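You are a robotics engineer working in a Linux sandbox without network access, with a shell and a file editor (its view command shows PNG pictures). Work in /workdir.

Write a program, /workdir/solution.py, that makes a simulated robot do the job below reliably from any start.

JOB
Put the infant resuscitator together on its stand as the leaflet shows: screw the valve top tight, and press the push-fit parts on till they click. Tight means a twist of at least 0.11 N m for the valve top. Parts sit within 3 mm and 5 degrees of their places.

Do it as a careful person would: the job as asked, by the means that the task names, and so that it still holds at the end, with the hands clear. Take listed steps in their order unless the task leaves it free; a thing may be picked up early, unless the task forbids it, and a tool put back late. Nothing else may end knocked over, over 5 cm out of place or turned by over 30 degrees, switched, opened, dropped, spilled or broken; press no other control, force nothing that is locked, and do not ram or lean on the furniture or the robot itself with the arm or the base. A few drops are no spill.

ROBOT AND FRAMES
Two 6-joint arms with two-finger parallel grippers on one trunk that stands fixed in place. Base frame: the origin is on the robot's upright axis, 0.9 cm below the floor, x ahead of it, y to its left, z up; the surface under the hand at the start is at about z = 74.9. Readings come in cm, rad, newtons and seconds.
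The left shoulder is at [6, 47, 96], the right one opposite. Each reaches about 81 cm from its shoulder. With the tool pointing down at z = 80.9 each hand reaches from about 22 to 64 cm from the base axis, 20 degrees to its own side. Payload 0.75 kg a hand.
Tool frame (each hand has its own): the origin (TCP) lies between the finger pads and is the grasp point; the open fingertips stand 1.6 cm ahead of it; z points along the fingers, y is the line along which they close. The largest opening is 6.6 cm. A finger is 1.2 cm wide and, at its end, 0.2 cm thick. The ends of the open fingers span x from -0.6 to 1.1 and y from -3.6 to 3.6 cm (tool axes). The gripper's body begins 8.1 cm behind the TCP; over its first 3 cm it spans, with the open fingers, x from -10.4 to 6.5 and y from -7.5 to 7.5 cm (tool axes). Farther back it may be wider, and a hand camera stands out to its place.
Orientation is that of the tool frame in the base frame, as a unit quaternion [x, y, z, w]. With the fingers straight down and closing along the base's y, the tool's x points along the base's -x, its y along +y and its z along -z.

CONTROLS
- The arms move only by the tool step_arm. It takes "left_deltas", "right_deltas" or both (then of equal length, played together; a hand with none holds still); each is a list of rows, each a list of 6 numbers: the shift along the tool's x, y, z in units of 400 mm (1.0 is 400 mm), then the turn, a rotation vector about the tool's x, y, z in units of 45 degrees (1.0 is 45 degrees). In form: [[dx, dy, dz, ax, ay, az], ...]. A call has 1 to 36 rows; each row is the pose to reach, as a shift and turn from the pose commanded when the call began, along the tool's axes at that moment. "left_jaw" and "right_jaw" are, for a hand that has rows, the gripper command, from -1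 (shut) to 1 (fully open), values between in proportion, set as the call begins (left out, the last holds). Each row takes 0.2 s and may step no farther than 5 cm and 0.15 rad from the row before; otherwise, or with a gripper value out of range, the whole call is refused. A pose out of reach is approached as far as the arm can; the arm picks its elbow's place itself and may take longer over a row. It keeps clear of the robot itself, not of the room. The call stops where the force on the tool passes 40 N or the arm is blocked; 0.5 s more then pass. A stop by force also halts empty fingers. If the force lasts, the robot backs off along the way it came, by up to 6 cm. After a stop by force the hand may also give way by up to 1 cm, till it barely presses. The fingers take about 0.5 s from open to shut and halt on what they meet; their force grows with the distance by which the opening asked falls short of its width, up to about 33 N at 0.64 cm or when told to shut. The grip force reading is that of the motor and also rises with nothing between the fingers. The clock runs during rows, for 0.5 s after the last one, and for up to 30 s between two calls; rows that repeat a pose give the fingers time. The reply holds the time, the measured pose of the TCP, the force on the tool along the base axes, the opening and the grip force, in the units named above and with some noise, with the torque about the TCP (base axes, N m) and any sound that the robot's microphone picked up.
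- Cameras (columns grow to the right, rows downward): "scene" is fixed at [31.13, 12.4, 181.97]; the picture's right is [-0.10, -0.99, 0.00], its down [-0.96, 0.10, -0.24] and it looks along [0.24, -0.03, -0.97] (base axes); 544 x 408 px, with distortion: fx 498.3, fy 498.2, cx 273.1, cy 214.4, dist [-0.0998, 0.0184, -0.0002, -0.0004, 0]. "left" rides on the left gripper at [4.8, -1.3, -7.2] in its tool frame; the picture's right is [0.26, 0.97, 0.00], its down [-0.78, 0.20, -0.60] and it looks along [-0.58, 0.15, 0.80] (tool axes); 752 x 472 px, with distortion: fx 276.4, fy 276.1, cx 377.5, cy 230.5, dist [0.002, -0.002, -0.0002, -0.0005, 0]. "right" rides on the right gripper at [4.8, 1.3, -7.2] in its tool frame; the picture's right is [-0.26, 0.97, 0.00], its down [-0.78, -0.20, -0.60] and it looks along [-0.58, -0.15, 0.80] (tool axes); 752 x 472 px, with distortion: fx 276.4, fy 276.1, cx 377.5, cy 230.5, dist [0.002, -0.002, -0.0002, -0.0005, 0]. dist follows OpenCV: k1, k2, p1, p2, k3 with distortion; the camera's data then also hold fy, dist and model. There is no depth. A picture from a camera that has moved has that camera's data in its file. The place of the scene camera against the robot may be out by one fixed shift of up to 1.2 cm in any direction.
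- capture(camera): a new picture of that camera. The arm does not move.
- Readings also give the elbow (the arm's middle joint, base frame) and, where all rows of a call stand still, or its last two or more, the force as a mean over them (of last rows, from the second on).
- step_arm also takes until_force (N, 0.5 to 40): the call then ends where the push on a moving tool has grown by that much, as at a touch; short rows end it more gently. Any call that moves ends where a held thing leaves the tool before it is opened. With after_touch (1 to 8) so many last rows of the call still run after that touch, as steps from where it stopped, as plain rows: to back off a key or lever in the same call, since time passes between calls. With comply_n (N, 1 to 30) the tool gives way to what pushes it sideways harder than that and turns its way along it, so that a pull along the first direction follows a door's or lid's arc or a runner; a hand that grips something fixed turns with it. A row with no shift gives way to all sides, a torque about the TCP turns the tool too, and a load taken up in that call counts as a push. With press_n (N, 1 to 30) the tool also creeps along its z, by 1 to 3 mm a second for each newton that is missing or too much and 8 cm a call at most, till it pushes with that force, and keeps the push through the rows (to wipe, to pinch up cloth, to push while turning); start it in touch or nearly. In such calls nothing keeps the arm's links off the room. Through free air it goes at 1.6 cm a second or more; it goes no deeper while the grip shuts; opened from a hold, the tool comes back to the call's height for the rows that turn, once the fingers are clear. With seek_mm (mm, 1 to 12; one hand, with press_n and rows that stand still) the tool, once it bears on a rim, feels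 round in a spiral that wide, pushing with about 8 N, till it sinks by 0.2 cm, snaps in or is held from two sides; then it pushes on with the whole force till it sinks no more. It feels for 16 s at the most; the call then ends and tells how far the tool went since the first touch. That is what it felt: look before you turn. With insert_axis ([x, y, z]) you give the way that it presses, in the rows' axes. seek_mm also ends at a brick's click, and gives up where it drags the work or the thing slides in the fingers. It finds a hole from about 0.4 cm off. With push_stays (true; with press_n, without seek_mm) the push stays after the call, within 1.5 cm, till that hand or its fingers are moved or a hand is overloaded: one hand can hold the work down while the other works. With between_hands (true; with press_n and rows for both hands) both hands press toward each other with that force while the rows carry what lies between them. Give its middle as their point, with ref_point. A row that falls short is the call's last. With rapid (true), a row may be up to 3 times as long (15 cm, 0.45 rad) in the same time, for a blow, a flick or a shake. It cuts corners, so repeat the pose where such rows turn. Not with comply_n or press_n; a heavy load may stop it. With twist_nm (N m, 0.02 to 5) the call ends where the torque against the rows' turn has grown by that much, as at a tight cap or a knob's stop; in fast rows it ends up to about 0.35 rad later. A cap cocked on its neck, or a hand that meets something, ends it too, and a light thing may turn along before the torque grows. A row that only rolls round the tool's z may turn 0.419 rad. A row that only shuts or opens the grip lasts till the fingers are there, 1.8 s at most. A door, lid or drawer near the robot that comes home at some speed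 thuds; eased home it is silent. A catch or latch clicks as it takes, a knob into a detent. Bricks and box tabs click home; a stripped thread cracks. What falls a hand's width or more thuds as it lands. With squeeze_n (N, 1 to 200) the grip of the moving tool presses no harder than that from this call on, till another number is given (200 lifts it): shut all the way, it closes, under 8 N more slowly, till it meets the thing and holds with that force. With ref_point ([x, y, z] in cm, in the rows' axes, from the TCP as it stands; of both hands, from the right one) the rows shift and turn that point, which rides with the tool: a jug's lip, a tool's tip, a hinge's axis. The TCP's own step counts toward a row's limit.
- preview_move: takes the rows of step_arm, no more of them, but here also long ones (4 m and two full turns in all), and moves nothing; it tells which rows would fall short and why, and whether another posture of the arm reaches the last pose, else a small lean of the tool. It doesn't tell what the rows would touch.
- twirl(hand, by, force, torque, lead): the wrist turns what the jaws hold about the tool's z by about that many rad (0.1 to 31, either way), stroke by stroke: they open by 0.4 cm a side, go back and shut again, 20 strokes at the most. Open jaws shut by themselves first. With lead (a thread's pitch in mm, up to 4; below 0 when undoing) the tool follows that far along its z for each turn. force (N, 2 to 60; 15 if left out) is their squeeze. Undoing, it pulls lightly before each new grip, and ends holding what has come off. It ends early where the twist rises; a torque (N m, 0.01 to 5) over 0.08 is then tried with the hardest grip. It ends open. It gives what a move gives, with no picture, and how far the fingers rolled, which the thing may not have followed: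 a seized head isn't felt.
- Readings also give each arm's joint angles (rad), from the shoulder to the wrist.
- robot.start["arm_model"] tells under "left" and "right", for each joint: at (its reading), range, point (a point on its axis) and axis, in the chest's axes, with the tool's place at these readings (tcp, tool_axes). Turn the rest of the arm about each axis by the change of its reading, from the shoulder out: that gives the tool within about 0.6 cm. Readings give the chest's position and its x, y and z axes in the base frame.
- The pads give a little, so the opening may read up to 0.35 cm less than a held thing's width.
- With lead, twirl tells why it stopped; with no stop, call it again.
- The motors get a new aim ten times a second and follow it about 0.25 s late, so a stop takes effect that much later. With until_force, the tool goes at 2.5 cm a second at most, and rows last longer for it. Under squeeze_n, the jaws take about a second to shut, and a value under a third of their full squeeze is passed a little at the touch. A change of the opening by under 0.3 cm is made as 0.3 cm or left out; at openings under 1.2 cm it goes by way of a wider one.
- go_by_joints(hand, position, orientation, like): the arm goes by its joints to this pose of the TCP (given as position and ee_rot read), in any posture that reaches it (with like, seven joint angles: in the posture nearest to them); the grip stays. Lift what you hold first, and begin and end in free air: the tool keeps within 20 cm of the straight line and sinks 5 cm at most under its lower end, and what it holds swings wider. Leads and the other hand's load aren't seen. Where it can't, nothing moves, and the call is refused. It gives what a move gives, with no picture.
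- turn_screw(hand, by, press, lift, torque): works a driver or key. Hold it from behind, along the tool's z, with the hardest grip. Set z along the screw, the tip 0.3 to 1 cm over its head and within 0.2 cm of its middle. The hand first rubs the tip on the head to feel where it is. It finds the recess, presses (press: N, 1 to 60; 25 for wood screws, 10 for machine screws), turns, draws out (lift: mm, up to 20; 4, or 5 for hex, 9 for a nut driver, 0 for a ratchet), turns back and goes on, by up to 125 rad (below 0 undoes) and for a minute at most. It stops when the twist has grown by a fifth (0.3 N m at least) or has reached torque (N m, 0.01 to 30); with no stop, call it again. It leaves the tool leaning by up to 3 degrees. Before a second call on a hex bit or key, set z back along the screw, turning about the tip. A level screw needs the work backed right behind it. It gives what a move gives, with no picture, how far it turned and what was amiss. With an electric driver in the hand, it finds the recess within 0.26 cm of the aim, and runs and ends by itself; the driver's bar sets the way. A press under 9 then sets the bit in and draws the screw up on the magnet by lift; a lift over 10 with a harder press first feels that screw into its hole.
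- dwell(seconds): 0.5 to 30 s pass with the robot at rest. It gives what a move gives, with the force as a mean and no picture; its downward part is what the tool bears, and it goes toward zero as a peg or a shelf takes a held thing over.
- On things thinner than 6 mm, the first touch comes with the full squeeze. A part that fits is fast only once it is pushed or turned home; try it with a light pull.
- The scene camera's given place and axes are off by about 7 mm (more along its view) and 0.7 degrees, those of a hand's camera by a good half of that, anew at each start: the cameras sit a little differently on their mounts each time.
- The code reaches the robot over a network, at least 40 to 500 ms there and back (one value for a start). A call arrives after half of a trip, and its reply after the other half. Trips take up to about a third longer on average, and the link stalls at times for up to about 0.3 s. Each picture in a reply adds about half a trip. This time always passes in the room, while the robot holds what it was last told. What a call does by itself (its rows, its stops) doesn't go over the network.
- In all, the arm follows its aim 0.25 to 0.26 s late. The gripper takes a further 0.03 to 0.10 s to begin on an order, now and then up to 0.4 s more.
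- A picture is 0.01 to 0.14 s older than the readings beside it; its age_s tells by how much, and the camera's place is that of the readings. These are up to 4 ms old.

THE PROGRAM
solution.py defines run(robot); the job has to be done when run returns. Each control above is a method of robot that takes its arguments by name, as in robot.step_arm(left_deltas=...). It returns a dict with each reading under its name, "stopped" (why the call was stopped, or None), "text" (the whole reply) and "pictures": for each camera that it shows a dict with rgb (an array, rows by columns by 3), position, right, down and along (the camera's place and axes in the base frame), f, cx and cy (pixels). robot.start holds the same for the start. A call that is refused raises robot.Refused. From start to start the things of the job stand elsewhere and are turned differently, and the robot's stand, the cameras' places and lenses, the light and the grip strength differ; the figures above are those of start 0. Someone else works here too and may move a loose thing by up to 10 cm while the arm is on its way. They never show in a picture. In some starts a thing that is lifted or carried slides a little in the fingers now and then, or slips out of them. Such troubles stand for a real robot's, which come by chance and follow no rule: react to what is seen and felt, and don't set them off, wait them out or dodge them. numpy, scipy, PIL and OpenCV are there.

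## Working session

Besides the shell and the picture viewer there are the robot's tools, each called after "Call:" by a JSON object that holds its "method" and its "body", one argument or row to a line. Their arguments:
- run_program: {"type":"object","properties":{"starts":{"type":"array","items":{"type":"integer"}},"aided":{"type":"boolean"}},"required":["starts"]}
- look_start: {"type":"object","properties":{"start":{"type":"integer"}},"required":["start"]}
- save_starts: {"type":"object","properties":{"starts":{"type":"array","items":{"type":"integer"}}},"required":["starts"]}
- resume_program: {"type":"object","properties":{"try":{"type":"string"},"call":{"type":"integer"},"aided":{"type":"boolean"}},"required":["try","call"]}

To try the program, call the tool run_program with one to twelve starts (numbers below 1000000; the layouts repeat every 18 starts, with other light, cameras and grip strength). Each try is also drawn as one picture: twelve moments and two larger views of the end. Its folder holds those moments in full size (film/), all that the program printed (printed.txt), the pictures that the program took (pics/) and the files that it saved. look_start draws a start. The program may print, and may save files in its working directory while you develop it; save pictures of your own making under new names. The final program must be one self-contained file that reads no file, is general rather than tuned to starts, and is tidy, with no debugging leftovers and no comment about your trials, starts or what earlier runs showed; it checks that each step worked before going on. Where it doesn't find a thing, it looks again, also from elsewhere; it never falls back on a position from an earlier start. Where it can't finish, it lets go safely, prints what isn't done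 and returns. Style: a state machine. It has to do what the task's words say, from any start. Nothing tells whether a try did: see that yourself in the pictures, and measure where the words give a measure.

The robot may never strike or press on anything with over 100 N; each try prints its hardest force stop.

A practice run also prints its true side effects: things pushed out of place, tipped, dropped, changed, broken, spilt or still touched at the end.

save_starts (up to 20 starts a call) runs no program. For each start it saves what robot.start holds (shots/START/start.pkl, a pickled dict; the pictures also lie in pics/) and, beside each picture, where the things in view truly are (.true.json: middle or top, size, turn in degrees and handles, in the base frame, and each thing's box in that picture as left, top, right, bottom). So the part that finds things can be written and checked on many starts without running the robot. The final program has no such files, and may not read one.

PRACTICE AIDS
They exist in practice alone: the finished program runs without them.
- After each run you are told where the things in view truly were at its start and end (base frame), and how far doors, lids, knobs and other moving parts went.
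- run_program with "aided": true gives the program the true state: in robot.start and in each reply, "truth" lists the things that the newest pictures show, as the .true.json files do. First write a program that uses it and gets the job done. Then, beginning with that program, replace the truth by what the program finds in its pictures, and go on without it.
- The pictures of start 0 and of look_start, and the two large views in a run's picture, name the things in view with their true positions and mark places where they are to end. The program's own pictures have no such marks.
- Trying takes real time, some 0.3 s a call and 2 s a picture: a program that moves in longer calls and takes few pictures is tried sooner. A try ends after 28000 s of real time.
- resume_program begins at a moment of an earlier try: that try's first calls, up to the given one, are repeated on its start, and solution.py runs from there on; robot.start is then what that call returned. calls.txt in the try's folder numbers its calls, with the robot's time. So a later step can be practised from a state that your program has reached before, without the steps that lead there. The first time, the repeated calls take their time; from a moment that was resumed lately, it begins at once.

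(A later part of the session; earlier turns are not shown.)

```bash
cd /workdir/dev; export OMP_NUM_THREADS=1 OPENBLAS_NUM_THREADS=1; timeout 570 python sim.py 'range(18)' '[0]' | cut -c1-300
```

```text
(0, 0) [41.  5.] way(0.8, 0):hold_body p:rter
(1, 0) [35. -9.] p:body
(3, 0) [38. -3.] p:body way(0.8, 0):hold_body
(4, 0) [39. -4.] p:iter
(6, 0) [44. -8.] p:body
(7, 0) [38.  3.] way(0.8, 0):hold_body p:iter
(8, 0) [40.  5.] way(0.8, 0):hold_body
(9, 0) [39. -4.] way(0.8, 0):hold_body
(10, 0) [37.  2.] way(0.8, 0):hold_body way(0.8, 15):approach
(12, 0) [38.  2.] way(0.8, 0):approach p:rter
(14, 0) [38.  3.] way(0.8, 15):approach
(17, 0) [40. -4.] way(0.8, 0):carry p:body way(0.8, 15):hold_body
cpu 35.641968523
```

```bash
cd /workdir; cat solution.py; cat dev/cfg.py | head -5
```

```text
import sys; sys.path.insert(0,'/workdir/dev')
from harness import run
"dev only: sets parts down upside down, to exercise hand_over"
from harness import *
RESUME=None
def stop(job,name): return name=='recover' and job.tries['recover',len(job.to_do)]>5
N=int((os.getcwd().split('start')+['0'])[1]) if 'runs' in os.getcwd() else 0
```

Call:
{"method": "run_program", "body": {
  "starts": [172,173,174,175,176,177,178,179,180,181,182,183],
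  "aided": true
}}

```text
start 172: the simulator could not run this start; take another

start 173: the simulator could not run this start; take another

start 174: the simulator could not run this start; take another

start 175: the simulator could not run this start; take another

start 176: the simulator could not run this start; take another

start 177: the simulator could not run this start; take another

start 178: the simulator could not run this start; take another

start 179: the simulator could not run this start; take another

start 180: the simulator could not run this start; take another

start 181: the simulator could not run this start; take another

start 182: the simulator could not run this start; take another

start 183: the simulator could not run this start; take another
```

```bash
cd /workdir; ls -d runs/04* 2>/dev/null; for d in runs/040_start17[23]; do ls -la $d | head; tail -5 $d/log.txt | cut -c1-200; done; free -g; nproc; ps aux --sort=-%mem | head -5 | cut -c1-160
```

```text
               total        used        free      shared  buff/cache   available
Mem:               3           0           3           0           0           3
Swap:              0           0           0
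2
USER       PID %CPU %MEM    VSZ   RSS TTY      STAT START   TIME COMMAND
root         1  0.7  0.3  65164 13084 ?        S<Ll 18:38   1:32 /process_api --firecracker-init --addr 0.0.0.0:2024 --max-ws-buffer-size 32768 --block-local-co
agent     3851  0.0  0.1   5868  4816 ?        Ss   18:44   0:00 bash /dev/fd/3
agent     6884  0.0  0.1   7112  4220 ?        R    21:52   0:00 ps aux --sort=-%memls: cannot access 'runs/040_start17[23]': No such file or directory
tail: cannot open 'runs/040_start17[23]/log.txt' for reading: No such file or directory
```

Call:
{"method": "run_program", "body": {
  "starts": [184,185,186,187,188,189,190,191,192,193,194,195],
  "aided": true
}}

```text
start 184: the program ran to its end; ended at 3874 s after 1769 calls; force stops 1, the hardest at 40 N; side effects: resus diverter is still touched; picture: runs/041_start184/film.png
truly, at the start (base frame, cm): resuscitator stand middle [52.1, 1.8, 75.4], turned -72.0 degrees; intake housing middle [54.7, 17.6, 76.6], turned 129.0 degrees; intake disc middle [43.6, 24.9, 75.0], turned 149.0 degrees; lip valve middle [57.5, -17.0, 75.7], turned 177.0 degrees; membrane ring middle [60.7, -21.9, 74.9], turned 107.0 degrees; resuscitator bag middle [38.6, 32.0, 77.5], turned -79.0 degrees; valve body middle [55.4, 37.4, 76.4], turned -7.0 degrees; valve top middle [48.2, -28.4, 76.9], turned -80.0 degrees; exhaust diverter middle [61.6, -35.0, 75.2], turned 6.0 degrees; face mask middle [39.1, -16.7, 75.6], turned -5.0 degrees; pressure limiter middle [66.3, -29.5, 74.6], turned -79.0 degrees; bag parts tray middle [47.8, 31.3, 74.3], turned -67.0 degrees; valve parts tray middle [53.6, -27.4, 74.3], turned -80.0 degrees
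truly, at the end (base frame, cm): resuscitator stand middle [39.9, -3.5, 75.4], turned -67.0 degrees; intake housing middle [40.0, -3.4, 78.0], turned 115.0 degrees; lip valve middle [40.3, -3.1, 94.9], turned 156.0 degrees; membrane ring middle [40.3, -3.0, 95.2], turned 133.0 degrees; resuscitator bag middle [40.2, -3.3, 85.0], turned 125.0 degrees; valve body middle [41.1, -4.9, 92.3], turned -66.0 degrees; valve top middle [40.4, -3.0, 95.8], turned -44.0 degrees; exhaust diverter middle [40.2, -2.5, 100.1], turned -65.0 degrees; face mask middle [39.1, -16.7, 75.6], turned -5.0 degrees; pressure limiter middle [66.3, -29.5, 74.6], turned -79.0 degrees; valve parts tray middle [53.6, -27.4, 74.3], turned -80.0 degrees; bag parts tray middle [47.8, 31.3, 74.3], turned -67.0 degrees
pick: the exhaust diverter is no longer where it was
insert: the exhaust diverter does not go on
insert: the exhaust diverter does not go on
insert: the exhaust diverter does not go on
insert: the exhaust diverter does not go on
insert: the exhaust diverter does not go on

start 185: the program ran to its end; ended at 2790 s after 1017 calls; force stops 0; side effects: none; picture: runs/041_start185/film.png
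truly, at the start (base frame, cm): resuscitator stand middle [50.6, -10.1, 74.8], turned 47.0 degrees; intake housing middle [60.4, 25.3, 76.0], turned 1.0 degrees; intake disc middle [43.6, 20.9, 74.4], turned 97.0 degrees; lip valve middle [52.7, -41.4, 74.3], turned 66.0 degrees; membrane ring middle [26.8, -31.9, 73.6], turned 39.0 degrees; resuscitator bag middle [50.8, 24.4, 80.3], turned -80.0 degrees; valve body middle [55.9, 15.2, 75.8], turned -9.0 degrees; valve top middle [38.4, -24.4, 76.3], turned 109.0 degrees; exhaust diverter middle [44.6, -31.5, 74.7], turned -128.0 degrees; face mask middle [44.0, -50.2, 75.0], turned -117.0 degrees; pressure limiter middle [51.2, -33.6, 74.9], turned -38.0 degrees; valve parts tray middle [41.8, -33.5, 73.7], turned -103.0 degrees; resuscitator leaflet middle [75.6, -33.0, 86.3], turned -93.0 degrees; bag parts tray middle [46.6, 19.1, 73.7], turned -80.0 degrees
truly, at the end (base frame, cm): resuscitator stand middle [36.3, -5.2, 74.8], turned 52.0 degrees; lip valve middle [36.2, -5.3, 94.3], turned 136.0 degrees; resuscitator bag middle [36.2, -5.2, 84.3], turned -108.0 degrees; valve body middle [35.0, -6.8, 91.6], turned -127.0 degrees; valve top middle [36.2, -5.2, 95.1], turned 133.0 degrees; exhaust diverter middle [36.6, -4.8, 94.9], turned -126.0 degrees; face mask middle [36.2, -5.2, 97.8], turned -172.0 degrees; pressure limiter middle [33.2, -9.2, 93.6], turned -130.0 degrees; valve parts tray middle [41.7, -33.5, 73.7], turned -103.0 degrees; theatre towel middle [53.8, -68.5, 75.2], its own corners [[51.5, -70.3, 73.1], [47.0, -78.4, 76.2], [56.1, -76.0, 76.8], [59.1, -61.6, 73.1]], 19% lying open; bag parts tray middle [46.6, 19.1, 73.7], turned -80.0 degrees
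The resuscitator is put together.

start 186: the program ran to its end; ended at 2190 s after 910 calls; force stops 0; side effects: none; picture: runs/041_start186/film.png
truly, at the start (base frame, cm): resuscitator stand middle [58.3, -12.0, 76.6], turned -53.0 degrees; intake housing middle [53.8, 22.5, 78.6], turned 177.0 degrees; intake disc middle [55.1, 30.0, 76.2], turned -144.0 degrees; lip valve middle [56.6, -31.4, 76.0], turned 40.0 degrees; membrane ring middle [36.1, -39.2, 76.1], turned -24.0 degrees; resuscitator bag middle [71.5, 28.1, 78.7], turned 76.0 degrees; valve body middle [65.9, 18.7, 77.6], turned 86.0 degrees; valve top middle [36.7, -33.5, 78.1], turned -109.0 degrees; exhaust diverter middle [40.7, -26.6, 76.4], turned -33.0 degrees; face mask middle [43.8, -39.3, 77.6], turned 10.0 degrees; pressure limiter middle [50.7, -50.3, 75.8], turned -145.0 degrees; valve parts tray middle [41.8, -35.3, 75.5], turned -109.0 degrees; bag parts tray middle [62.2, 24.3, 75.5], turned -101.0 degrees
truly, at the end (base frame, cm): resuscitator stand middle [42.2, -6.3, 76.6], turned -48.0 degrees; intake housing middle [42.2, -6.4, 79.1], turned 148.0 degrees; lip valve middle [42.2, -6.3, 96.0], turned 110.0 degrees; membrane ring middle [42.2, -6.3, 96.3], turned -175.0 degrees; resuscitator bag middle [42.2, -6.4, 86.1], turned 137.0 degrees; valve body middle [40.8, -7.8, 93.4], turned -136.0 degrees; valve top middle [42.2, -6.4, 96.9], turned 158.0 degrees; exhaust diverter middle [42.6, -6.0, 96.6], turned -135.0 degrees; face mask middle [88.9, -19.2, 77.2], turned 167.0 degrees; pressure limiter middle [50.7, -50.3, 75.8], turned -145.0 degrees; bag parts tray middle [62.2, 24.3, 75.5], turned -101.0 degrees; valve parts tray middle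 [41.8, -35.3, 75.5], turned -109.0 degrees; resuscitator leaflet middle [78.5, -31.7, 88.0], turned -113.0 degrees
put_down: the left arm was stopped: stopped in row 8 (left hand): the held thing left the tool; the commanded pose is now the measured one
pick: the membrane ring is no longer where it was
hand_over: go_by_joints was refused: it found no way there; nothing moved
recover: go_by_joints was refused: it found no way there; nothing moved
recover: go_by_joints was refused: it found no way there; nothing moved
recover: go_by_joints was refused: it found no way there; nothing moved
recover: go_by_joints was refused: it found no way there; nothing moved
recover: go_by_joints was refused: it found no way there; nothing moved

start 187: the program ran to its end; ended at 4088 s after 1811 calls; force stops 1, the hardest at 40 N; side effects: resus diverter is still touched; picture: runs/041_start187/film.png
truly, at the start (base frame, cm): resuscitator stand middle [50.8, 3.3, 75.0], turned -25.0 degrees; intake housing middle [39.9, 26.8, 77.0], turned -101.0 degrees; intake disc middle [28.9, 25.4, 73.8], turned -40.0 degrees; lip valve middle [57.4, -25.8, 75.2], turned 6.0 degrees; membrane ring middle [50.9, -35.2, 74.5], turned -76.0 degrees; resuscitator bag middle [39.0, 35.9, 77.1], turned 145.0 degrees; valve body middle [50.3, 26.6, 76.0], turned -13.0 degrees; valve top middle [49.2, -28.2, 76.5], turned -76.0 degrees; exhaust diverter middle [55.6, -19.3, 74.8], turned -122.0 degrees; face mask middle [43.0, -34.1, 75.2], turned 20.0 degrees; pressure limiter middle [66.2, -21.3, 74.2], turned 113.0 degrees; bag parts tray middle [43.5, 28.6, 73.9], turned -79.0 degrees; valve parts tray middle [54.6, -26.9, 73.9], turned -76.0 degrees
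truly, at the end (base frame, cm): resuscitator stand middle [39.4, 2.8, 75.0], turned -29.0 degrees; intake housing middle [39.4, 2.7, 77.5], turned 161.0 degrees; lip valve middle [39.3, 2.4, 94.5], turned 46.0 degrees; membrane ring middle [39.4, 2.3, 94.8], turned -24.0 degrees; resuscitator bag middle [39.4, 2.6, 84.5], turned 92.0 degrees; valve body middle [38.6, 0.6, 91.8], turned -113.0 degrees; valve top middle [39.4, 2.4, 95.3], turned 67.0 degrees; exhaust diverter middle [39.6, 2.8, 99.5], turned -113.0 degrees; face mask middle [43.0, -34.1, 75.2], turned 20.0 degrees; pressure limiter middle [66.2, -21.3, 74.2], turned 113.0 degrees; valve parts tray middle [54.6, -26.9, 73.9], turned -76.0 degrees; bag parts tray middle [43.5, 28.6, 73.9], turned -79.0 degrees; resuscitator leaflet middle [76.8, -7.5, 86.4], turned -79.0 degrees
insert: the exhaust diverter does not go on
insert: the exhaust diverter does not go on
insert: the exhaust diverter does not go on
insert: the exhaust diverter does not go on
insert: the exhaust diverter does not go on
insert: the exhaust diverter does not go on

start 188: the program ran to its end; ended at 2265 s after 978 calls; force stops 0; side effects: resus mask is still touched; picture: runs/041_start188/film.png
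truly, at the start (base frame, cm): resuscitator stand middle [50.4, 1.2, 76.8], turned 68.0 degrees; intake housing middle [37.2, 42.6, 78.0], turned 44.0 degrees; intake disc middle [61.8, 20.8, 75.6], turned 177.0 degrees; lip valve middle [41.1, -14.7, 76.2], turned -4.0 degrees; membrane ring middle [43.3, -38.1, 76.3], turned -175.0 degrees; resuscitator bag middle [45.4, 31.5, 78.9], turned -9.0 degrees; valve body middle [51.5, 24.6, 77.8], turned -98.0 degrees; valve top middle [44.3, -31.7, 78.3], turned -82.0 degrees; exhaust diverter middle [51.3, -22.4, 76.6], turned 162.0 degrees; face mask middle [55.3, -40.4, 77.8], turned -123.0 degrees; pressure limiter middle [44.6, -21.6, 76.8], turned 145.0 degrees; valve parts tray middle [49.8, -30.9, 75.7], turned -82.0 degrees; bag parts tray middle [48.3, 30.6, 75.7], turned -98.0 degrees; resuscitator leaflet middle [75.7, -16.4, 88.3], turned -91.0 degrees
truly, at the end (base frame, cm): resuscitator stand middle [40.2, 3.8, 76.8], turned 67.0 degrees; intake housing middle [40.2, 3.8, 79.3], turned 143.0 degrees; lip valve middle [40.3, 3.8, 96.3], turned -55.0 degrees; resuscitator bag middle [40.2, 3.8, 86.3], turned 130.0 degrees; valve body middle [39.4, 2.0, 93.6], turned -112.0 degrees; valve top middle [40.2, 3.8, 97.1], turned -124.0 degrees; exhaust diverter middle [40.4, 4.3, 96.9], turned -111.0 degrees; face mask middle [45.4, -0.8, 110.1], turned 5.0 degrees; pressure limiter middle [44.5, -21.8, 76.8], turned -125.0 degrees; resuscitator leaflet middle [75.7, -16.4, 88.3], turned -91.0 degrees
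pick: the membrane ring is no longer where it was
hand_over: go_by_joints was refused: it found no way there; nothing moved
recover: go_by_joints was refused: it found no way there; nothing moved
recover: go_by_joints was refused: it found no way there; nothing moved
recover: go_by_joints was refused: it found no way there; nothing moved
recover: go_by_joints was refused: it found no way there; nothing moved
recover: go_by_joints was refused: it found no way there; nothing moved

start 189: the program ran to its end; ended at 2653 s after 1160 calls; force stops 2, the hardest at 40 N; side effects: none; picture: runs/041_start189/film.png
truly, at the start (base frame, cm): resuscitator stand middle [47.0, -4.0, 75.3], turned -5.0 degrees; intake housing middle [32.3, 28.0, 77.3], turned 20.0 degrees; intake disc middle [47.9, 33.0, 74.9], turned -79.0 degrees; lip valve middle [22.9, -12.2, 74.7], turned -11.0 degrees; membrane ring middle [29.7, -33.5, 74.8], turned 8.0 degrees; resuscitator bag middle [63.8, 14.5, 76.6], turned 156.0 degrees; valve body middle [43.6, 23.0, 76.3], turned -87.0 degrees; valve top middle [30.1, -21.9, 76.8], turned 12.0 degrees; exhaust diverter middle [38.9, -20.2, 75.1], turned -14.0 degrees; face mask middle [38.6, -41.8, 75.5], turned -29.0 degrees; pressure limiter middle [44.8, -34.9, 74.5], turned 136.0 degrees; valve parts tray middle [33.2, -26.9, 74.2], turned -100.0 degrees; bag parts tray middle [42.6, 28.9, 74.2], turned -114.0 degrees; resuscitator leaflet middle [67.0, -25.9, 86.8], turned -96.0 degrees
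truly, at the end (base frame, cm): resuscitator stand middle [37.9, -3.7, 75.3], turned -1.0 degrees; intake housing middle [37.9, -3.8, 77.8], turned 89.0 degrees; resuscitator bag middle [37.9, -3.8, 84.8], turned -132.0 degrees; valve body middle [37.8, -5.8, 92.1], turned -92.0 degrees; valve top middle [37.9, -3.8, 95.6], turned -116.0 degrees; exhaust diverter middle [37.9, -3.2, 95.4], turned -91.0 degrees; face mask middle [37.9, -3.8, 98.2], turned -66.0 degrees; pressure limiter middle [37.7, -8.8, 94.1], turned -78.0 degrees; theatre towel middle [45.0, -60.3, 75.7], its own corners [[42.6, -61.9, 73.5], [37.8, -69.9, 76.7], [47.0, -67.8, 77.3], [50.5, -53.5, 73.5]], 19% lying open; bag parts tray middle [42.6, 28.9, 74.2], turned -114.0 degrees; valve parts tray middle [33.2, -26.9, 74.2], turned -100.0 degrees; resuscitator leaflet middle [67.0, -25.9, 86.8], turned -96.0 degrees
check: the membrane ring did not stay on
pick: the membrane ring is no longer where it was
The resuscitator is put together.

start 190: the program ran to its end; ended at 3021 s after 1231 calls; force stops 0; side effects: resus diverter on the floor; picture: runs/041_start190/film.png
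truly, at the start (base frame, cm): resuscitator stand middle [42.9, 1.9, 76.5], turned 24.0 degrees; intake housing middle [41.5, 31.1, 78.5], turned 84.0 degrees; intake disc middle [40.0, 25.0, 76.1], turned -167.0 degrees; lip valve middle [56.7, -16.4, 76.0], turned 69.0 degrees; membrane ring middle [34.6, -35.6, 76.1], turned -81.0 degrees; resuscitator bag middle [50.7, 24.8, 78.6], turned 32.0 degrees; valve body middle [35.9, 42.5, 76.7], turned 54.0 degrees; valve top middle [30.8, -29.2, 78.0], turned 118.0 degrees; exhaust diverter middle [42.5, -26.7, 76.4], turned -102.0 degrees; face mask middle [45.6, -34.9, 77.5], turned 31.0 degrees; pressure limiter middle [55.6, -28.7, 75.8], turned -179.0 degrees; valve parts tray middle [38.9, -27.6, 75.4], turned -81.0 degrees; bag parts tray middle [45.9, 28.7, 75.4], turned -103.0 degrees; resuscitator leaflet middle [74.0, -20.4, 88.0], turned -103.0 degrees
truly, at the end (base frame, cm): resuscitator stand middle [37.3, 2.9, 76.5], turned 21.0 degrees; intake housing middle [37.3, 2.8, 79.0], turned 53.0 degrees; lip valve middle [37.4, 2.9, 96.0], turned 90.0 degrees; membrane ring middle [37.3, 2.8, 96.3], turned -125.0 degrees; resuscitator bag middle [37.3, 2.8, 86.1], turned 100.0 degrees; valve body middle [38.1, 1.0, 93.4], turned -68.0 degrees; valve top middle [37.3, 2.8, 96.9], turned -71.0 degrees; face mask middle [45.6, -34.9, 77.5], turned 31.0 degrees; pressure limiter middle [55.6, -28.7, 75.8], turned -179.0 degrees; bag parts tray middle [45.9, 28.7, 75.4], turned -103.0 degrees; valve parts tray middle [38.9, -27.6, 75.4], turned -81.0 degrees; theatre towel middle [58.0, -59.4, 76.9], its own corners [[55.8, -61.4, 74.8], [51.8, -69.8, 78.0], [61.3, -66.4, 78.5], [62.2, -52.3, 74.8]],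 20% lying open
pick: the exhaust diverter is no longer where it was
press_home: the exhaust diverter is no longer where it was
check: the exhaust diverter did not stay on
check: the exhaust diverter did not stay on
press_home: the exhaust diverter is no longer where it was
pick: the exhaust diverter is no longer where it was

start 191: the program ran to its end; ended at 3253 s after 1492 calls; force stops 0; side effects: resus diverter is still touched; picture: runs/041_start191/film.png
truly, at the start (base frame, cm): resuscitator stand middle [49.6, 2.5, 76.1], turned -154.0 degrees; intake housing middle [55.3, 20.5, 78.1], turned 82.0 degrees; intake disc middle [48.4, 31.1, 75.7], turned -87.0 degrees; lip valve middle [61.3, -25.7, 76.3], turned 179.0 degrees; membrane ring middle [51.0, -40.3, 75.6], turned -172.0 degrees; resuscitator bag middle [55.8, 31.9, 78.2], turned -172.0 degrees; valve body middle [64.4, 20.2, 77.1], turned 7.0 degrees; valve top middle [44.2, -30.2, 77.6], turned -115.0 degrees; exhaust diverter middle [54.7, -25.8, 75.9], turned -119.0 degrees; face mask middle [61.5, -38.1, 77.1], turned -51.0 degrees; pressure limiter middle [44.1, -23.0, 76.1], turned -161.0 degrees; valve parts tray middle [52.7, -32.3, 75.0], turned -86.0 degrees
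truly, at the end (base frame, cm): resuscitator stand middle [42.3, -4.9, 76.1], turned -152.0 degrees; intake housing middle [42.4, -5.0, 78.6], turned 52.0 degrees; lip valve middle [42.4, -5.1, 95.6], turned -144.0 degrees; membrane ring middle [42.4, -5.2, 95.9], turned 166.0 degrees; resuscitator bag middle [42.4, -5.1, 85.6], turned 129.0 degrees; valve body middle [43.3, -6.9, 92.9], turned -63.0 degrees; valve top middle [42.4, -5.2, 96.4], turned -81.0 degrees; exhaust diverter middle [42.1, -4.7, 100.6], turned -62.0 degrees; face mask middle [61.5, -38.1, 77.1], turned -51.0 degrees; pressure limiter middle [43.9, -23.1, 76.1], turned -176.0 degrees; valve parts tray middle [52.7, -32.3, 75.0], turned -86.0 degrees; bag parts tray middle [54.1, 28.6, 75.0], turned -91.0 degrees
insert: the exhaust diverter does not go on
insert: the exhaust diverter does not go on
insert: the exhaust diverter does not go on
insert: the exhaust diverter does not go on
insert: the exhaust diverter does not go on
insert: the exhaust diverter does not go on

start 192: the program ran to its end; ended at 2497 s after 1106 calls; force stops 0; side effects: none; picture: runs/041_start192/film.png
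truly, at the start (base frame, cm): resuscitator stand middle [41.7, 14.4, 74.9], turned 20.0 degrees; intake housing middle [54.1, 26.6, 76.1], turned 160.0 degrees; intake disc middle [37.8, 46.8, 74.5], turned 50.0 degrees; lip valve middle [55.9, -19.6, 75.1], turned 71.0 degrees; membrane ring middle [50.6, -9.7, 74.4], turned -3.0 degrees; resuscitator bag middle [57.3, 42.5, 76.2], turned -10.0 degrees; valve body middle [29.9, 42.6, 75.9], turned 154.0 degrees; valve top middle [47.9, -17.5, 76.4], turned -167.0 degrees; exhaust diverter middle [61.6, -9.6, 74.7], turned 71.0 degrees; face mask middle [63.9, -25.1, 75.9], turned -158.0 degrees; pressure limiter middle [48.8, -28.2, 74.9], turned 90.0 degrees; bag parts tray middle [40.7, 38.4, 73.8], turned -85.0 degrees; valve parts tray middle [55.0, -18.0, 73.8], turned -79.0 degrees
truly, at the end (base frame, cm): resuscitator stand middle [37.6, 3.3, 74.9], turned 18.0 degrees; lip valve middle [37.5, 3.3, 94.4], turned 103.0 degrees; resuscitator bag middle [37.6, 3.2, 84.4], turned 66.0 degrees; valve body middle [38.3, 1.3, 91.7], turned -70.0 degrees; valve top middle [37.6, 3.2, 95.2], turned -144.0 degrees; face mask middle [37.6, 3.2, 97.8], turned -18.0 degrees; pressure limiter middle [39.3, -1.5, 93.7], turned -119.0 degrees; bag parts tray middle [40.6, 38.4, 73.8], turned -85.0 degrees
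pick: the membrane ring is no longer where it was
carry: the membrane ring cannot be held
The resuscitator is put together.

start 193: the program ran to its end; ended at 3291 s after 1625 calls; force stops 0; side effects: resus diverter is still touched; picture: runs/041_start193/film.png
truly, at the start (base frame, cm): resuscitator stand middle [57.3, -2.1, 75.0], turned -50.0 degrees; intake housing middle [48.6, 29.6, 77.0], turned 83.0 degrees; intake disc middle [66.4, 23.6, 73.8], turned -14.0 degrees; lip valve middle [56.8, -20.3, 74.5], turned 113.0 degrees; membrane ring middle [53.7, -39.0, 74.6], turned 156.0 degrees; resuscitator bag middle [58.4, 34.0, 77.1], turned 125.0 degrees; valve body middle [49.1, 16.5, 76.0], turned -39.0 degrees; valve top middle [45.5, -33.2, 76.5], turned -95.0 degrees; exhaust diverter middle [58.9, -29.1, 74.9], turned 88.0 degrees; face mask middle [55.2, -48.0, 75.2], turned -143.0 degrees; pressure limiter middle [51.3, -25.3, 75.1], turned -124.0 degrees; valve parts tray middle [51.0, -33.7, 73.9], turned -95.0 degrees; bag parts tray middle [53.2, 25.8, 73.9], turned -77.0 degrees; resuscitator leaflet middle [78.8, -30.4, 86.5], turned -101.0 degrees
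truly, at the end (base frame, cm): resuscitator stand middle [44.1, -7.4, 75.0], turned -47.0 degrees; intake housing middle [44.2, -7.4, 77.5], turned -15.0 degrees; lip valve middle [44.3, -7.1, 94.5], turned 84.0 degrees; membrane ring middle [44.3, -7.0, 94.8], turned 98.0 degrees; resuscitator bag middle [44.2, -7.2, 84.6], turned 138.0 degrees; valve body middle [42.9, -8.5, 91.9], turned -134.0 degrees; valve top middle [44.4, -7.0, 95.4], turned 7.0 degrees; exhaust diverter middle [44.8, -6.5, 99.6], turned -134.0 degrees; face mask middle [55.2, -48.0, 75.2], turned -143.0 degrees; pressure limiter middle [51.1, -25.2, 75.1], turned 146.0 degrees; bag parts tray middle [53.2, 25.8, 73.9], turned -77.0 degrees; valve parts tray middle [51.0, -33.7, 73.9], turned -95.0 degrees
pick: the fingers do not get down to the exhaust diverter
insert: the exhaust diverter does not go on
insert: the exhaust diverter does not go on
insert: the exhaust diverter does not go on
insert: the exhaust diverter does not go on
insert: the exhaust diverter does not go on

start 194: the program ran to its end; ended at 2722 s after 1131 calls; force stops 0; side effects: none; picture: runs/041_start194/film.png
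truly, at the start (base frame, cm): resuscitator stand middle [51.3, 8.3, 76.5], turned -147.0 degrees; intake housing middle [38.3, 32.2, 78.5], turned 42.0 degrees; intake disc middle [37.7, 49.0, 76.1], turned -9.0 degrees; lip valve middle [41.6, -8.1, 76.0], turned -170.0 degrees; membrane ring middle [32.8, -29.4, 75.3], turned 21.0 degrees; resuscitator bag middle [49.6, 45.7, 78.6], turned -124.0 degrees; valve body middle [37.5, 41.8, 77.5], turned 63.0 degrees; valve top middle [40.2, -24.0, 78.0], turned -85.0 degrees; exhaust diverter middle [51.9, -14.5, 76.4], turned 145.0 degrees; face mask middle [42.4, -32.0, 77.5], turned -109.0 degrees; pressure limiter middle [59.2, -41.3, 75.8], turned 102.0 degrees; valve parts tray middle [45.7, -23.6, 75.4], turned -85.0 degrees; bag parts tray middle [42.6, 38.0, 75.4], turned -97.0 degrees
truly, at the end (base frame, cm): resuscitator stand middle [37.5, 1.7, 76.5], turned -149.0 degrees; intake housing middle [37.5, 1.7, 79.0], turned 12.0 degrees; resuscitator bag middle [37.5, 1.7, 86.0], turned 133.0 degrees; valve body middle [38.5, 0.0, 93.3], turned -58.0 degrees; valve top middle [37.5, 1.7, 96.8], turned 14.0 degrees; exhaust diverter middle [37.2, 2.2, 96.6], turned -58.0 degrees; face mask middle [37.5, 1.7, 99.5], turned 44.0 degrees; pressure limiter middle [40.1, -2.6, 95.4], turned -21.0 degrees; bag parts tray middle [42.6, 38.0, 75.4], turned -97.0 degrees; valve parts tray middle [45.7, -23.6, 75.4], turned -85.0 degrees; theatre towel middle [63.0, -52.9, 76.8], its own corners [[61.5, -55.2, 74.8], [57.6, -63.9, 78.0], [66.8, -59.7, 78.5], [67.3, -45.1, 74.8]], 20% lying open
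The resuscitator is put together.

start 195: the program ran to its end; ended at 2199 s after 953 calls; force stops 0; side effects: none; picture: runs/041_start195/film.png
truly, at the start (base frame, cm): resuscitator stand middle [41.9, -2.7, 76.1], turned 179.0 degrees; intake housing middle [63.6, 22.2, 78.1], turned -136.0 degrees; intake disc middle [48.0, 35.8, 75.7], turned -122.0 degrees; lip valve middle [34.5, -30.5, 75.6], turned 95.0 degrees; membrane ring middle [43.3, -39.6, 75.7], turned -23.0 degrees; resuscitator bag middle [56.1, 36.0, 78.3], turned -100.0 degrees; valve body middle [56.0, 21.9, 77.1], turned -29.0 degrees; valve top middle [45.4, -23.8, 77.6], turned 90.0 degrees; exhaust diverter middle [53.9, -23.0, 76.0], turned -86.0 degrees; face mask middle [59.2, -31.2, 77.1], turned -133.0 degrees; pressure limiter middle [49.0, -31.1, 76.2], turned -173.0 degrees; valve parts tray middle [50.8, -29.3, 75.0], turned -86.0 degrees; bag parts tray middle [55.3, 27.8, 75.0], turned -77.0 degrees
truly, at the end (base frame, cm): resuscitator stand middle [39.8, -3.8, 76.1], turned -179.0 degrees; lip valve middle [39.7, -3.8, 95.6], turned 13.0 degrees; resuscitator bag middle [39.7, -3.8, 85.6], turned 76.0 degrees; valve body middle [39.8, -5.8, 92.9], turned -88.0 degrees; valve top middle [39.7, -3.8, 96.4], turned 60.0 degrees; exhaust diverter middle [39.7, -3.2, 96.2], turned -87.0 degrees; face mask middle [39.7, -3.8, 99.1], turned -89.0 degrees; pressure limiter middle [39.9, -8.8, 94.9], turned -112.0 degrees; valve parts tray middle [50.8, -29.3, 75.0], turned -86.0 degrees; theatre towel middle [62.3, -59.6, 76.5], its own corners [[60.1, -61.5, 74.4], [56.1, -69.9, 77.5], [65.1, -66.9, 78.1], [67.0, -52.3, 74.4]], 19% lying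 open; bag parts tray middle [55.3, 27.8, 75.0], turned -77.0 degrees
The resuscitator is put together.
```

```bash
cd /workdir; for s in 186 188; do echo == $s; n=$(grep -n "go_by_joints was refused" runs/041_start$s/log.txt | head -1 | cut -d: -f1); sed -n "$((n-14)),$((n))p" runs/041_start$s/log.txt | sed 's/ q \[[^]]*\] dq \[[^]]*\]//' | cut -c1-330; done; grep -h "reach\|blocked\|robot itself" runs/041_start*/log.txt | cut -c1-300 | sed 's/^[0-9]* *//' | sort | uniq -c | sort -rn | head
```

```text
== 186
890    see left face mask q 0.73 sh 0.96 d 7 moved [ 0.03 -0.01  0.03] err [ 0.95 -0.15  0.15] tilt 179.8/179
890 STATE carry face mask t 2144 cpu 281
890 STATE hand_over face mask t 2144 cpu 281
892    see left face mask q 0.66 sh 0.96 d 7 moved [-0.01  0.01  0.01] err [ 0.71 -0.12  0.07] tilt 91.1/91
895    see right face mask q 0.73 sh 0.94 d 18 moved [-0.02 -0.02 -0.08] err [ 0.69 -0.14 -0.  ] tilt 91.3/91
896    line right miss [-0.02 -0.05 -0.04] lean 91
897    see right face mask q 0.73 sh 0.94 d 14 moved [-0.   -0.01 -0.  ] err [ 0.69 -0.15 -0.01] tilt 91.3/91
898    line right miss [-0.02 -0.1   0.04] lean 91
899    line right miss [ 0.07 -0.03  0.12] lean 91
900    line right miss [0.02 0.01 0.21] lean 91
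901    line right miss [-0.04 -0.03  0.03] lean 91
902    jaw right (0, 6) gap 4.61 force 3.2
903    jaw right (0, 200.0) gap 3.52 force 21.3
904   !! ['heard: thud, thud, thud', 'stopped in row 1 (right hand): the held thing left the tool; the commanded pose is now the measured one']
904 PRINT hand_over: go_by_joints was refused: it found no way there; nothing moved
== 188
957    jaw left (0, 200.0) gap 2.61 force 32.7
958    line left miss [-0.09 -0.   -0.38] lean 0
959    see left face mask q 0.65 sh 0.96 d 6 moved [-0.04  0.03  0.05] err [ 0.13 -0.2  -0.  ] tilt 179.6/180
959 STATE carry face mask t 2220 cpu 351
959 STATE hand_over face mask t 2220 cpu 351
962    see left face mask q 0.55 sh 0.95 d 7 moved [ 0.02 -0.27  0.03] err [ 0.01 -0.04  0.05] tilt 92.1/90
965    see right face mask q 0.56 sh 0.96 d 18 moved [-0.02  0.01 -0.03] err [-0.   -0.03  0.02] tilt 92.2/90
966    line right miss [-0.08 -0.06 -0.29] lean 92
967    see right face mask q 0.44 sh 0.91 d 15 moved [0.   0.01 0.  ] err [ 0.   -0.02  0.02] tilt 92.1/90
968    line right miss [-0.06  0.05  0.01] lean 92
969    line right miss [-0.05  0.04 -0.09] lean 92
970    jaw right (0, 6) gap 5.38 force 7.5
971    jaw right (0, 200.0) gap 4.06 force 28.1
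972   !! ["left hand out of reach, approached as far as the arm can: row 1 (row 1: the arm can't take that pose from this posture; short by 0.0 cm and 0.07 rad)"]
972 PRINT hand_over: go_by_joints was refused: it found no way there; nothing moved
      1 !! ["right hand out of reach, approached as far as the arm can: row 1 (row 1: the arm can't take that pose from this posture; short by 0.0 cm and 0.052 rad)"]
      1 !! ["left hand out of reach, approached as far as the arm can: row 1 (row 1: the arm can't take that pose from this posture; short by 0.0 cm and 0.07 rad)"]
```

```bash
cd /workdir; for s in 184 185 186 187 188 189 190 191 192 193 194 195; do echo "== $s"; grep -E "FLIP|STATE (hand_over|put_down)|PRINT|found.* (1[0-9][0-9])$|thud" runs/041_start$s/log.txt | grep -v "does not go on\|refused" | sed 's/\[[^]]*\]//g; s/ t [0-9]* cpu.*//; s/  */ /g; s/membrane //; s/exhaust //; s/STATE //' | cut -c1-60 | tr '\n' ';'; echo; done
```

```text
== 184
251 !! FLIPPING valve body;283 !! FLIPPED valve body ;307 found valve body tilt 0 true 180;309 found valve body tilt 180 true 180;318 hand_over valve body;338 put_down valve body;720 !! FLIPPING diverter;745 !! FLIPPED diverter ;769 found diverter tilt 0 true 180;1072 PRINT pick: the diverter is no longer where it was;
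== 185
538 !! FLIPPING ring;567 !! FLIPPED ring ;592 found ring tilt 0 true 180;594 found ring tilt 180 true 180;604 hand_over ring;666 !! FLIPPING diverter;689 !! FLIPPED diverter ;714 found diverter tilt 180 true 180;729 hand_over diverter;806 !! FLIPPING face mask;832 !! FLIPPED face mask ;857 found face mask tilt 180 true 180;868 hand_over face mask;1017 PRINT The resuscitator is put together.;
== 186
251 put_down valve body;254 PRINT put_down: the left arm was stopped: stopped in row;602 !! FLIPPING ring;630 !! FLIPPED ring ;655 found ring tilt 0 true 180;657 found ring tilt 180 true 180;659 PRINT pick: the ring is no longer where it was;668 found ring tilt 180 true 180;683 hand_over ring;825 !! FLIPPING face mask;853 !! FLIPPED face mask ;878 found face mask tilt 180 true 180;890 hand_over face mask;904 !! ;
== 187
756 !! FLIPPING ring;784 !! FLIPPED ring ;808 found ring tilt 0 true 180;810 found ring tilt 180 true 180;820 hand_over ring;836 put_down ring;900 !! FLIPPING diverter;932 !! FLIPPED diverter ;957 found diverter tilt 0 true 180;
== 188
279 !! FLIPPING valve body;305 !! FLIPPED valve body ;330 found valve body tilt 180 true 180;332 found valve body tilt 180 true 180;344 hand_over valve body;649 PRINT pick: the ring is no longer where it was;673 !! FLIPPING ring;702 !! FLIPPED ring ;727 found ring tilt 0 true 180;729 found ring tilt 180 true 180;741 hand_over ring;760 put_down ring;899 !! FLIPPING face mask;923 !! FLIPPED face mask ;947 found face mask tilt 180 true 180;949 found face mask tilt 180 true 180;959 hand_over face mask;
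== 189
405 !! FLIPPING valve top;432 !! FLIPPED valve top ;456 found valve top tilt 180 true 180;458 found valve top tilt 180 true 180;467 hand_over valve top;684 !! FLIPPING ring;711 !! FLIPPED ring ;735 found ring tilt 0 true 180;737 found ring tilt 180 true 180;753 hand_over ring;799 !! ;805 PRINT check: the ring did not stay on;838 found ring tilt 0 true 180;840 found ring tilt 0 true 180;843 PRINT pick: the ring is no longer where it was;854 found ring tilt 180 true 180;871 hand_over ring;889 put_down ring;1160 PRINT The resuscitator is put together.;
== 190
264 !! FLIPPING valve body;292 !! FLIPPED valve body ;316 found valve body tilt 0 true 174;318 found valve body tilt 180 true 174;327 hand_over valve body;683 !! FLIPPING diverter;707 !! FLIPPED diverter ;731 found diverter tilt 0 true 180;992 PRINT pick: the diverter is no longer where it was;1002 !! ;1010 PRINT press_home: the diverter is no longer where it wa;1025 PRINT check: the diverter did not stay on;1056 found diverter tilt 90 true 174;1058 found diverter tilt 90 true 174;1086 found diverter tilt 90 true 174;1088 found diverter tilt 0 true 174;1112 found diverter tilt 90 true 174;1138 found diverter tilt 90 true 174;1140 found diverter tilt 81 true 174;1144 found diverter tilt 83 true 174;1174 PRINT check: the diverter did not stay on;1212 PRINT press_home: the diverter is no longer where it wa;1231 PRINT pick: the diverter is no longer where it was;
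== 191
568 !! FLIPPING ring;596 !! FLIPPED ring ;620 found ring tilt 0 true 180;622 found ring tilt 180 true 180;632 hand_over ring;689 !! FLIPPING diverter;712 !! FLIPPED diverter ;737 found diverter tilt 0 true 180;
== 192
660 PRINT pick: the ring is no longer where it was;687 !! FLIPPING ring;690 PRINT carry: the ring cannot be held;765 put_down diverter;864 !! FLIPPING face mask;886 !! FLIPPED face mask ;911 found face mask tilt 180 true 105;924 hand_over face mask;942 put_down face mask;1106 PRINT The resuscitator is put together.;
== 193
606 !! FLIPPING ring;633 !! FLIPPED ring ;657 found ring tilt 0 true 100;659 found ring tilt 180 true 100;674 hand_over ring;728 PRINT pick: the fingers do not get down to the diverter;750 !! FLIPPING diverter;773 !! FLIPPED diverter ;798 found diverter tilt 0 true 180;810 put_down diverter;904 put_down diverter;
== 194
276 !! FLIPPING valve body;301 !! FLIPPED valve body ;325 found valve body tilt 0 true 163;327 found valve body tilt 180 true 163;329 found valve body tilt 162 true 163;338 hand_over valve body;355 put_down valve body;679 !! FLIPPING ring;708 !! FLIPPED ring ;733 found ring tilt 0 true 180;735 found ring tilt 180 true 180;748 hand_over ring;765 put_down ring;900 !! FLIPPING face mask;928 !! FLIPPED face mask ;952 found face mask tilt 180 true 180;963 hand_over face mask;981 put_down face mask;1131 PRINT The resuscitator is put together.;
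== 195
361 !! FLIPPING valve top;385 !! FLIPPED valve top ;409 found valve top tilt 180 true 180;423 hand_over valve top;634 !! FLIPPING ring;661 !! FLIPPED ring ;685 found ring tilt 0 true 180;687 found ring tilt 180 true 180;698 hand_over ring;953 PRINT The resuscitator is put together.;
```

```bash
cd /workdir; cat dev/seen.py; for a in "186 655 670" "188 640 660" "192 652 672" "189 838 856"; do set -- $a; echo "== $1"; awk -v a=$2 -v b=$3 '$1>=a && $1<=b' runs/041_start$1/log.txt | grep -E "ring" | grep -v "d [3-9][0-9] \|d 1[0-9][0-9] \|STATE" | cut -c1-140; done
```

```text
"recorded measurements"
import sys;sys.path.insert(0,'/workdir/dev')
import main,lib,pickle,glob
from main import *
np.set_printoptions(precision=2,suppress=True,linewidth=220)
KINDS={k.name:k for k in vars(main).values() if isinstance(k,Kind)}
def each(p):
    f=open(p,'rb')
    while True:
        try: yield pickle.load(f)
        except EOFError: return
class Cam:
    parent=True
    def chain(s):return ()
def records(run,want=lambda r:True):
    R=list(each(f'/workdir/runs/{run}/seen.pkl'));E=np.median([r['err'] for r in R if r['err'] is not None and r['q']>.6 and r['n']>60] or [[0,0,0]],0)
    by=collections.defaultdict(list)
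    for r in R:
        r['run']=run;r['off']=norm(r['err']-E) if r['err'] is not None else np.nan
        if want(r):by[r['n']].append(r)
    for n,name,kw,o in each(f'/workdir/runs/{run}/log.pkl'):
        if n in by:
            p=o['pictures'][by[n][0]['cam']];p['rgb']=lib.rgb(p);pic=Picture(p,Cam(),by[n][0]['white'])
            for r in by[n]:
                k=KINDS[r['kind']];r['shape']=k if r['squash'] is None else Kind(k.name,[Lathe(k.solids[0].a,r['squash'])],k.colour)
                r['scr']=[(KINDS[s].solids if isinstance(s,str) else s,e) for s,e in r['scr']]
                yield pic,r
def overlay(pic,kind,pose,screens,text,size=240):
    o=Outline(pic,kind,pose,screens,3.);cc=put(pose,kind.centre);c=pic.pixels(cc);h=max(kind.size*pic.f/max(cc[2],3)*1.15,16)
    im,M=lib.crop((255*(pic.rgb/255)**.75).astype(np.uint8),c,h,size)
    for p,w in zip(o.pixels@M[:,:2].T+M[:,2],o.weights): cv2.circle(im,tuple(int(v) for v in np.rint(p*8)),6,(255,0,255) if w>.3 else (255,255,0),-1,cv2.LINE_AA,3)
    im=im[::-1,::-1].copy();im[:14]//=3;cv2.putText(im,text,(2,11),0,.4,(255,255,255),1,cv2.LINE_AA);return im[...,::-1]
def sheet(I,n=6):
    I=list(I);n=min(n,len(I))
    while len(I)%n:I.append(I[0]*0)
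    cv2.imwrite('/workdir/view/a.png',np.vstack([np.hstack(I[i:i+n]) for i in range(0,len(I),n)]))
== 186
655    dbg guess membrane ring 0.64 [59.02 30.17 76.23] 0.0
655    found membrane ring [59.02 30.17 76.23] tilt 0 true [58.1, 30.2, 76.1] 180
657    see left membrane ring q 0.37 sh 1.00 d 18 moved [0. 0. 0.] err [ 1.27 -0.09  0.16] tilt 0.0/180
657    dbg guess membrane ring 0.73 [59.02 30.12 76.24] 180.0
657    found membrane ring [59.02 30.12 76.24] tilt 180 true [58.1, 30.2, 76.1] 180
657    see left membrane ring q 0.80 sh 1.00 d 17 moved [-0.03 -0.05 -0.  ] err [ 0.89 -0.13  0.12] tilt 180.0/180
659   !! MOVED membrane ring [58.1, 30.2, 76.1] [65.0, 24.2, 76.1] 180
659    see left membrane ring q 0.00 sh 0.97 d 15 moved [0. 0. 0.] err [-6.01  5.87  0.12] tilt 180.0/180
659 PRINT pick: the membrane ring is no longer where it was
668    see left membrane ring q 0.01 sh 1.00 d 17 moved [0. 0. 0.] err [-6.    5.87  0.12] tilt 180.0/180
668    dbg guess membrane ring 0.77 [65.72 23.97 76.24] 180.0
668    found membrane ring [65.72 23.97 76.24] tilt 180 true [65.0, 24.2, 76.1] 180
668    see left membrane ring q 0.86 sh 1.00 d 24 moved [ 0.04 -0.03 -0.  ] err [ 0.76 -0.26  0.12] tilt 180.0/180
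670    see left membrane ring q 0.81 sh 1.00 d 18 moved [ 0.08  0.05 -0.  ] err [ 0.84 -0.21  0.12] tilt 180.0/180
== 188
645    see right membrane ring q 0.76 sh 1.00 d 19 moved [-0.05 -0.03 -0.01] err [ 0.07 -0.31 -0.04] tilt 0.0/0
647    see right membrane ring q 0.71 sh 1.00 d 14 moved [0.01 0.03 0.01] err [ 0.13 -0.28 -0.03] tilt 0.0/0
649   !! MOVED membrane ring [43.3, -38.1, 76.3] [52.2, -35.7, 76.3] 0
649    see right membrane ring q 0.00 sh 1.00 d 12 moved [0. 0. 0.] err [-8.77 -2.68 -0.03] tilt 0.0/0
649 PRINT pick: the membrane ring is no longer where it was
659    see right membrane ring q 0.01 sh 1.00 d 17 moved [0. 0. 0.] err [-8.76 -2.68 -0.04] tilt 0.0/0
659    dbg guess membrane ring 0.74 [ 52.47 -35.98  76.27] 0.0
659    found membrane ring [ 52.47 -35.98  76.27] tilt 0 true [52.2, -35.7, 76.3] 0
659    see right membrane ring q 0.71 sh 1.00 d 25 moved [-0.04  0.   -0.  ] err [ 0.23 -0.28 -0.02] tilt 0.0/0
== 192
656    see right membrane ring q 0.81 sh 1.00 d 19 moved [ 0.04 -0.04 -0.  ] err [ 0.17  0.31 -0.09] tilt 0.1/0
658    see right membrane ring q 0.76 sh 1.00 d 14 moved [ 0.02  0.06 -0.  ] err [ 0.19  0.37 -0.09] tilt 0.0/0
660   !! MOVED membrane ring [50.6, -9.7, 74.4] [46.9, -15.6, 74.4] 0
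660    see right membrane ring q 0.00 sh 0.96 d 11 moved [0. 0. 0.] err [ 3.89  6.27 -0.09] tilt 0.0/0
660 PRINT pick: the membrane ring is no longer where it was
671    see right membrane ring q 0.00 sh 1.00 d 22 moved [0. 0. 0.] err [ 3.89  6.27 -0.1 ] tilt 0.0/0
671    dbg guess membrane ring 0.83 [ 47.17 -15.33  74.27] 0.0
671    found membrane ring [ 47.17 -15.33  74.27] tilt 0 true [46.9, -15.6, 74.4] 0
671    see right membrane ring q 0.82 sh 1.00 d 19 moved [ 0.02 -0.02 -0.  ] err [ 0.29  0.25 -0.11] tilt 0.0/0
== 189
838    dbg guess membrane ring 0.64 [50.52 -0.98 74.11] 0.0
838    found membrane ring [50.52 -0.98 74.11] tilt 0 true [49.5, -0.9, 74.0] 180
840    dbg guess membrane ring 0.58 [50.66 -0.71 74.11] 0.0
840    found membrane ring [50.66 -0.71 74.11] tilt 0 true [49.5, -0.9, 74.0] 180
843    see right membrane ring q 0.34 sh 0.73 d 14 moved [0. 0. 0.] err [ 0.82 -0.05  0.13] tilt 0.0/180
843 PRINT pick: the membrane ring is no longer where it was
854    dbg guess membrane ring 0.75 [50.27 -1.08 74.1 ] 180.0
854    found membrane ring [50.27 -1.08 74.1 ] tilt 180 true [49.5, -0.9, 74.0] 180
```

```bash
cd /workdir; awk '$1>=764 && $1<=805' runs/041_start189/log.txt | grep -E "STATE|ring|jaw|lower|seen|line|heard" | sed 's/ q \[[^]]*\] dq \[[^]]*\]//' | cut -c1-150; grep -n "def track" -A42 src/e_vision.py
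```

```text
764    jaw right (0.45,) gap 0.45 force 1.1
765    jaw right (0, 6) gap 0.32 force 7.3
766    jaw right (0, 200.0) gap 0.28 force 31.2
767    jaw left (2.2,) gap 2.17 force 0.1
768    line left miss [ 0.08  0.08 -0.11] lean 90
771    see right membrane ring q 0.75 sh 0.61 d 11 moved [-0.01  0.06  0.01] err [ 0.65 -0.22  0.07] tilt 90.2/90
771 STATE carry membrane ring t 1744 cpu 265
775 STATE align membrane ring t 1770 cpu 266
776    see right membrane ring q 0.71 sh 0.60 d 11 moved [ 0.01 -0.01 -0.05] err [ 0.93 -0.25  0.06] tilt 1.0/1
778    see left membrane ring q 0.78 sh 0.82 d 17 moved [-0.02 -0.03  0.01] err [ 0.91 -0.27  0.07] tilt 1.1/1
779    see right membrane ring q 0.72 sh 0.61 d 11 moved [ 0.   -0.   -0.01] err [ 0.87 -0.22  0.1 ] tilt 1.1/1
780    line right miss [0.02 0.18 0.04] lean 2
781    see left membrane ring q 0.77 sh 0.81 d 17 moved [ 0.01 -0.    0.  ] err [ 0.86 -0.16  0.06] tilt 0.7/1
782    see right membrane ring q 0.72 sh 0.61 d 11 moved [ 0. -0. -0.] err [ 0.85 -0.14  0.07] tilt 0.7/1
782 STATE insert membrane ring t 1774 cpu 267
786    line right miss [ 0.05  0.1  -0.06] lean 2
786    dbg lower 0 [ 0.1  -0.04  3.99] 0.28 5.8
788    line right miss [-0.01  0.06 -0.25] lean 2
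788    dbg lower 0 [0.06 0.02 3.43] 0.28 8.4
793    line right miss [0.01 0.09 0.09] lean 2
793    dbg lower 0 [ 0.09 -0.    3.22] 0.28 4.4
794    see right membrane ring q 0.74 sh 0.61 d 11 moved [ 0.   -0.01 -0.03] err [ 0.86 -0.18 -0.  ] tilt 0.7/1
795    see left membrane ring q 0.76 sh 0.80 d 18 moved [ 0.   -0.    0.07] err [ 0.85 -0.18  0.05] tilt 0.7/1
796    see right membrane ring q 0.72 sh 0.61 d 11 moved [ 0.   -0.   -0.01] err [ 0.86 -0.19  0.04] tilt 0.7/1
796    dbg seen [ 0.04 -0.    3.22] 0.53
796 STATE release membrane ring t 1793 cpu 268
798    jaw right (1.8,) gap 1.78 force 0.1
799   !! ['heard: thud']
799    line right miss [0.02 0.08 0.14] lean 2
799 STATE check membrane ring t 1802 cpu 269
800    see left membrane ring q 0.00 sh 0.80 d 19 moved [0. 0. 0.] err [-10.89  -2.9   21.12] tilt 0.4/180
801    see right membrane ring q 0.00 sh 0.78 d 17 moved [0. 0. 0.] err [-10.84  -2.94  21.1 ] tilt 0.6/180
804    see right membrane ring q 0.00 sh 0.79 d 16 moved [0. 0. 0.] err [-10.84  -2.94  21.1 ] tilt 0.6/180
805    dbg CHECK membrane ring False False [-0.  0. -0.] 0.0 0.0 membrane ring [49.5, -0.9, 74.0] yaw -161 tilt 180
805 PRINT check: the membrane ring did not stay on
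805 STATE recover membrane ring t 1814 cpu 271
222:def track(picture, kind, expected, doubt, screens):
223-    """The best fit near an expected pose, searching as widely as the doubt about it asks for."""
224-    outline = Outline(picture, kind, expected, screens, 3.0)
225-    if not outline.enough:
226-        return Fit(expected, share=outline.share)
227-    rates = outline.rates()
228-    blur = np.sqrt(((rates @ doubt) * rates).sum(1).max())
229-    fits = [snap(picture, kind, expected, expected, doubt, screens, (2.5, 1.5, 1.0, 0.7) if blur > 1.2 else (1.2, 0.7))]
230-    if not kind.round and doubt[5, 5] > 0.03 ** 2:
231-        turns = fits[0].pose @ spin(Z, np.arange(-1, 1.01, 0.1) * min(3 * np.sqrt(doubt[5, 5]), 0.6))
232-        start = turns[on_edges(picture, kind, turns, screens, 4.0).argmax()]
233-        fits.append(snap(picture, kind, start, expected, doubt, screens, (4.0, 2.5, 1.5, 1.0, 0.7)))
234-    if blur > 1.5:
235-        reach = int(min(3 * blur + 1, 70))
236-        y, x = np.mgrid[-reach:reach + 1, -reach:reach + 1]
237-        score = blurred(outline.slide(reach), 0.8) * (1 - 0.15 * (x * x + y * y) / reach ** 2)
238-        for _ in range(3):
239-            best = np.unravel_index(score.argmax(), score.shape)
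240-            start = swung(picture, kind, expected, [x[best], y[best]])
241-            fits.append(snap(picture, kind, start, expected, doubt, screens, (4.0, 2.5, 1.5, 1.0, 0.7)))
242-            score[np.hypot(x - x[best], y - y[best]) < 5] = 0
243-            if max(fit.quality for fit in fits) > 0.6:
244-                break
245-    fits = [fit for fit in fits if fit.share > (0.3 if fit is fits[0] else 0.6) * outline.share]
246-    turn_cost = 0.0 if kind.round else 0.012 / doubt[5, 5]
247-    return max(fits, default=Fit(expected, share=outline.share),
248-               key=lambda fit: fit.quality - turn_cost * between(expected, fit.pose)[5] ** 2)
249-
250-
251-def as_sighting(fit, picture, kind, chain):
252-    """A fit's equations, weakened by what soft edges and small faults of the shape leave in doubt."""
253-    radius = kind.solids[0].size
254-    sight = kind.centre - inv(fit.pose)[:3, 3]
255-    depth = sight * np.hypot(max(0.25, norm(sight) / 60) * norm(sight) / picture.f, kind.rough) / radius
256-    floor = np.diag([kind.rough ** 2] * 3 + [(kind.rough / kind.size) ** 2] * 3)
257-    floor[:3, :3] += np.outer(depth, depth)
258-    about = adjoint(shift(*kind.centre))
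259-    weaken = np.linalg.inv(np.eye(6) + fit.info @ about @ floor @ about.T)
260-    root = np.linalg.cholesky(weaken @ fit.info + 1e-4 * np.eye(6))
261-    return Sighting(picture.chain, chain, fit.pose, root.T, np.linalg.solve(root, weaken @ fit.pull))
```

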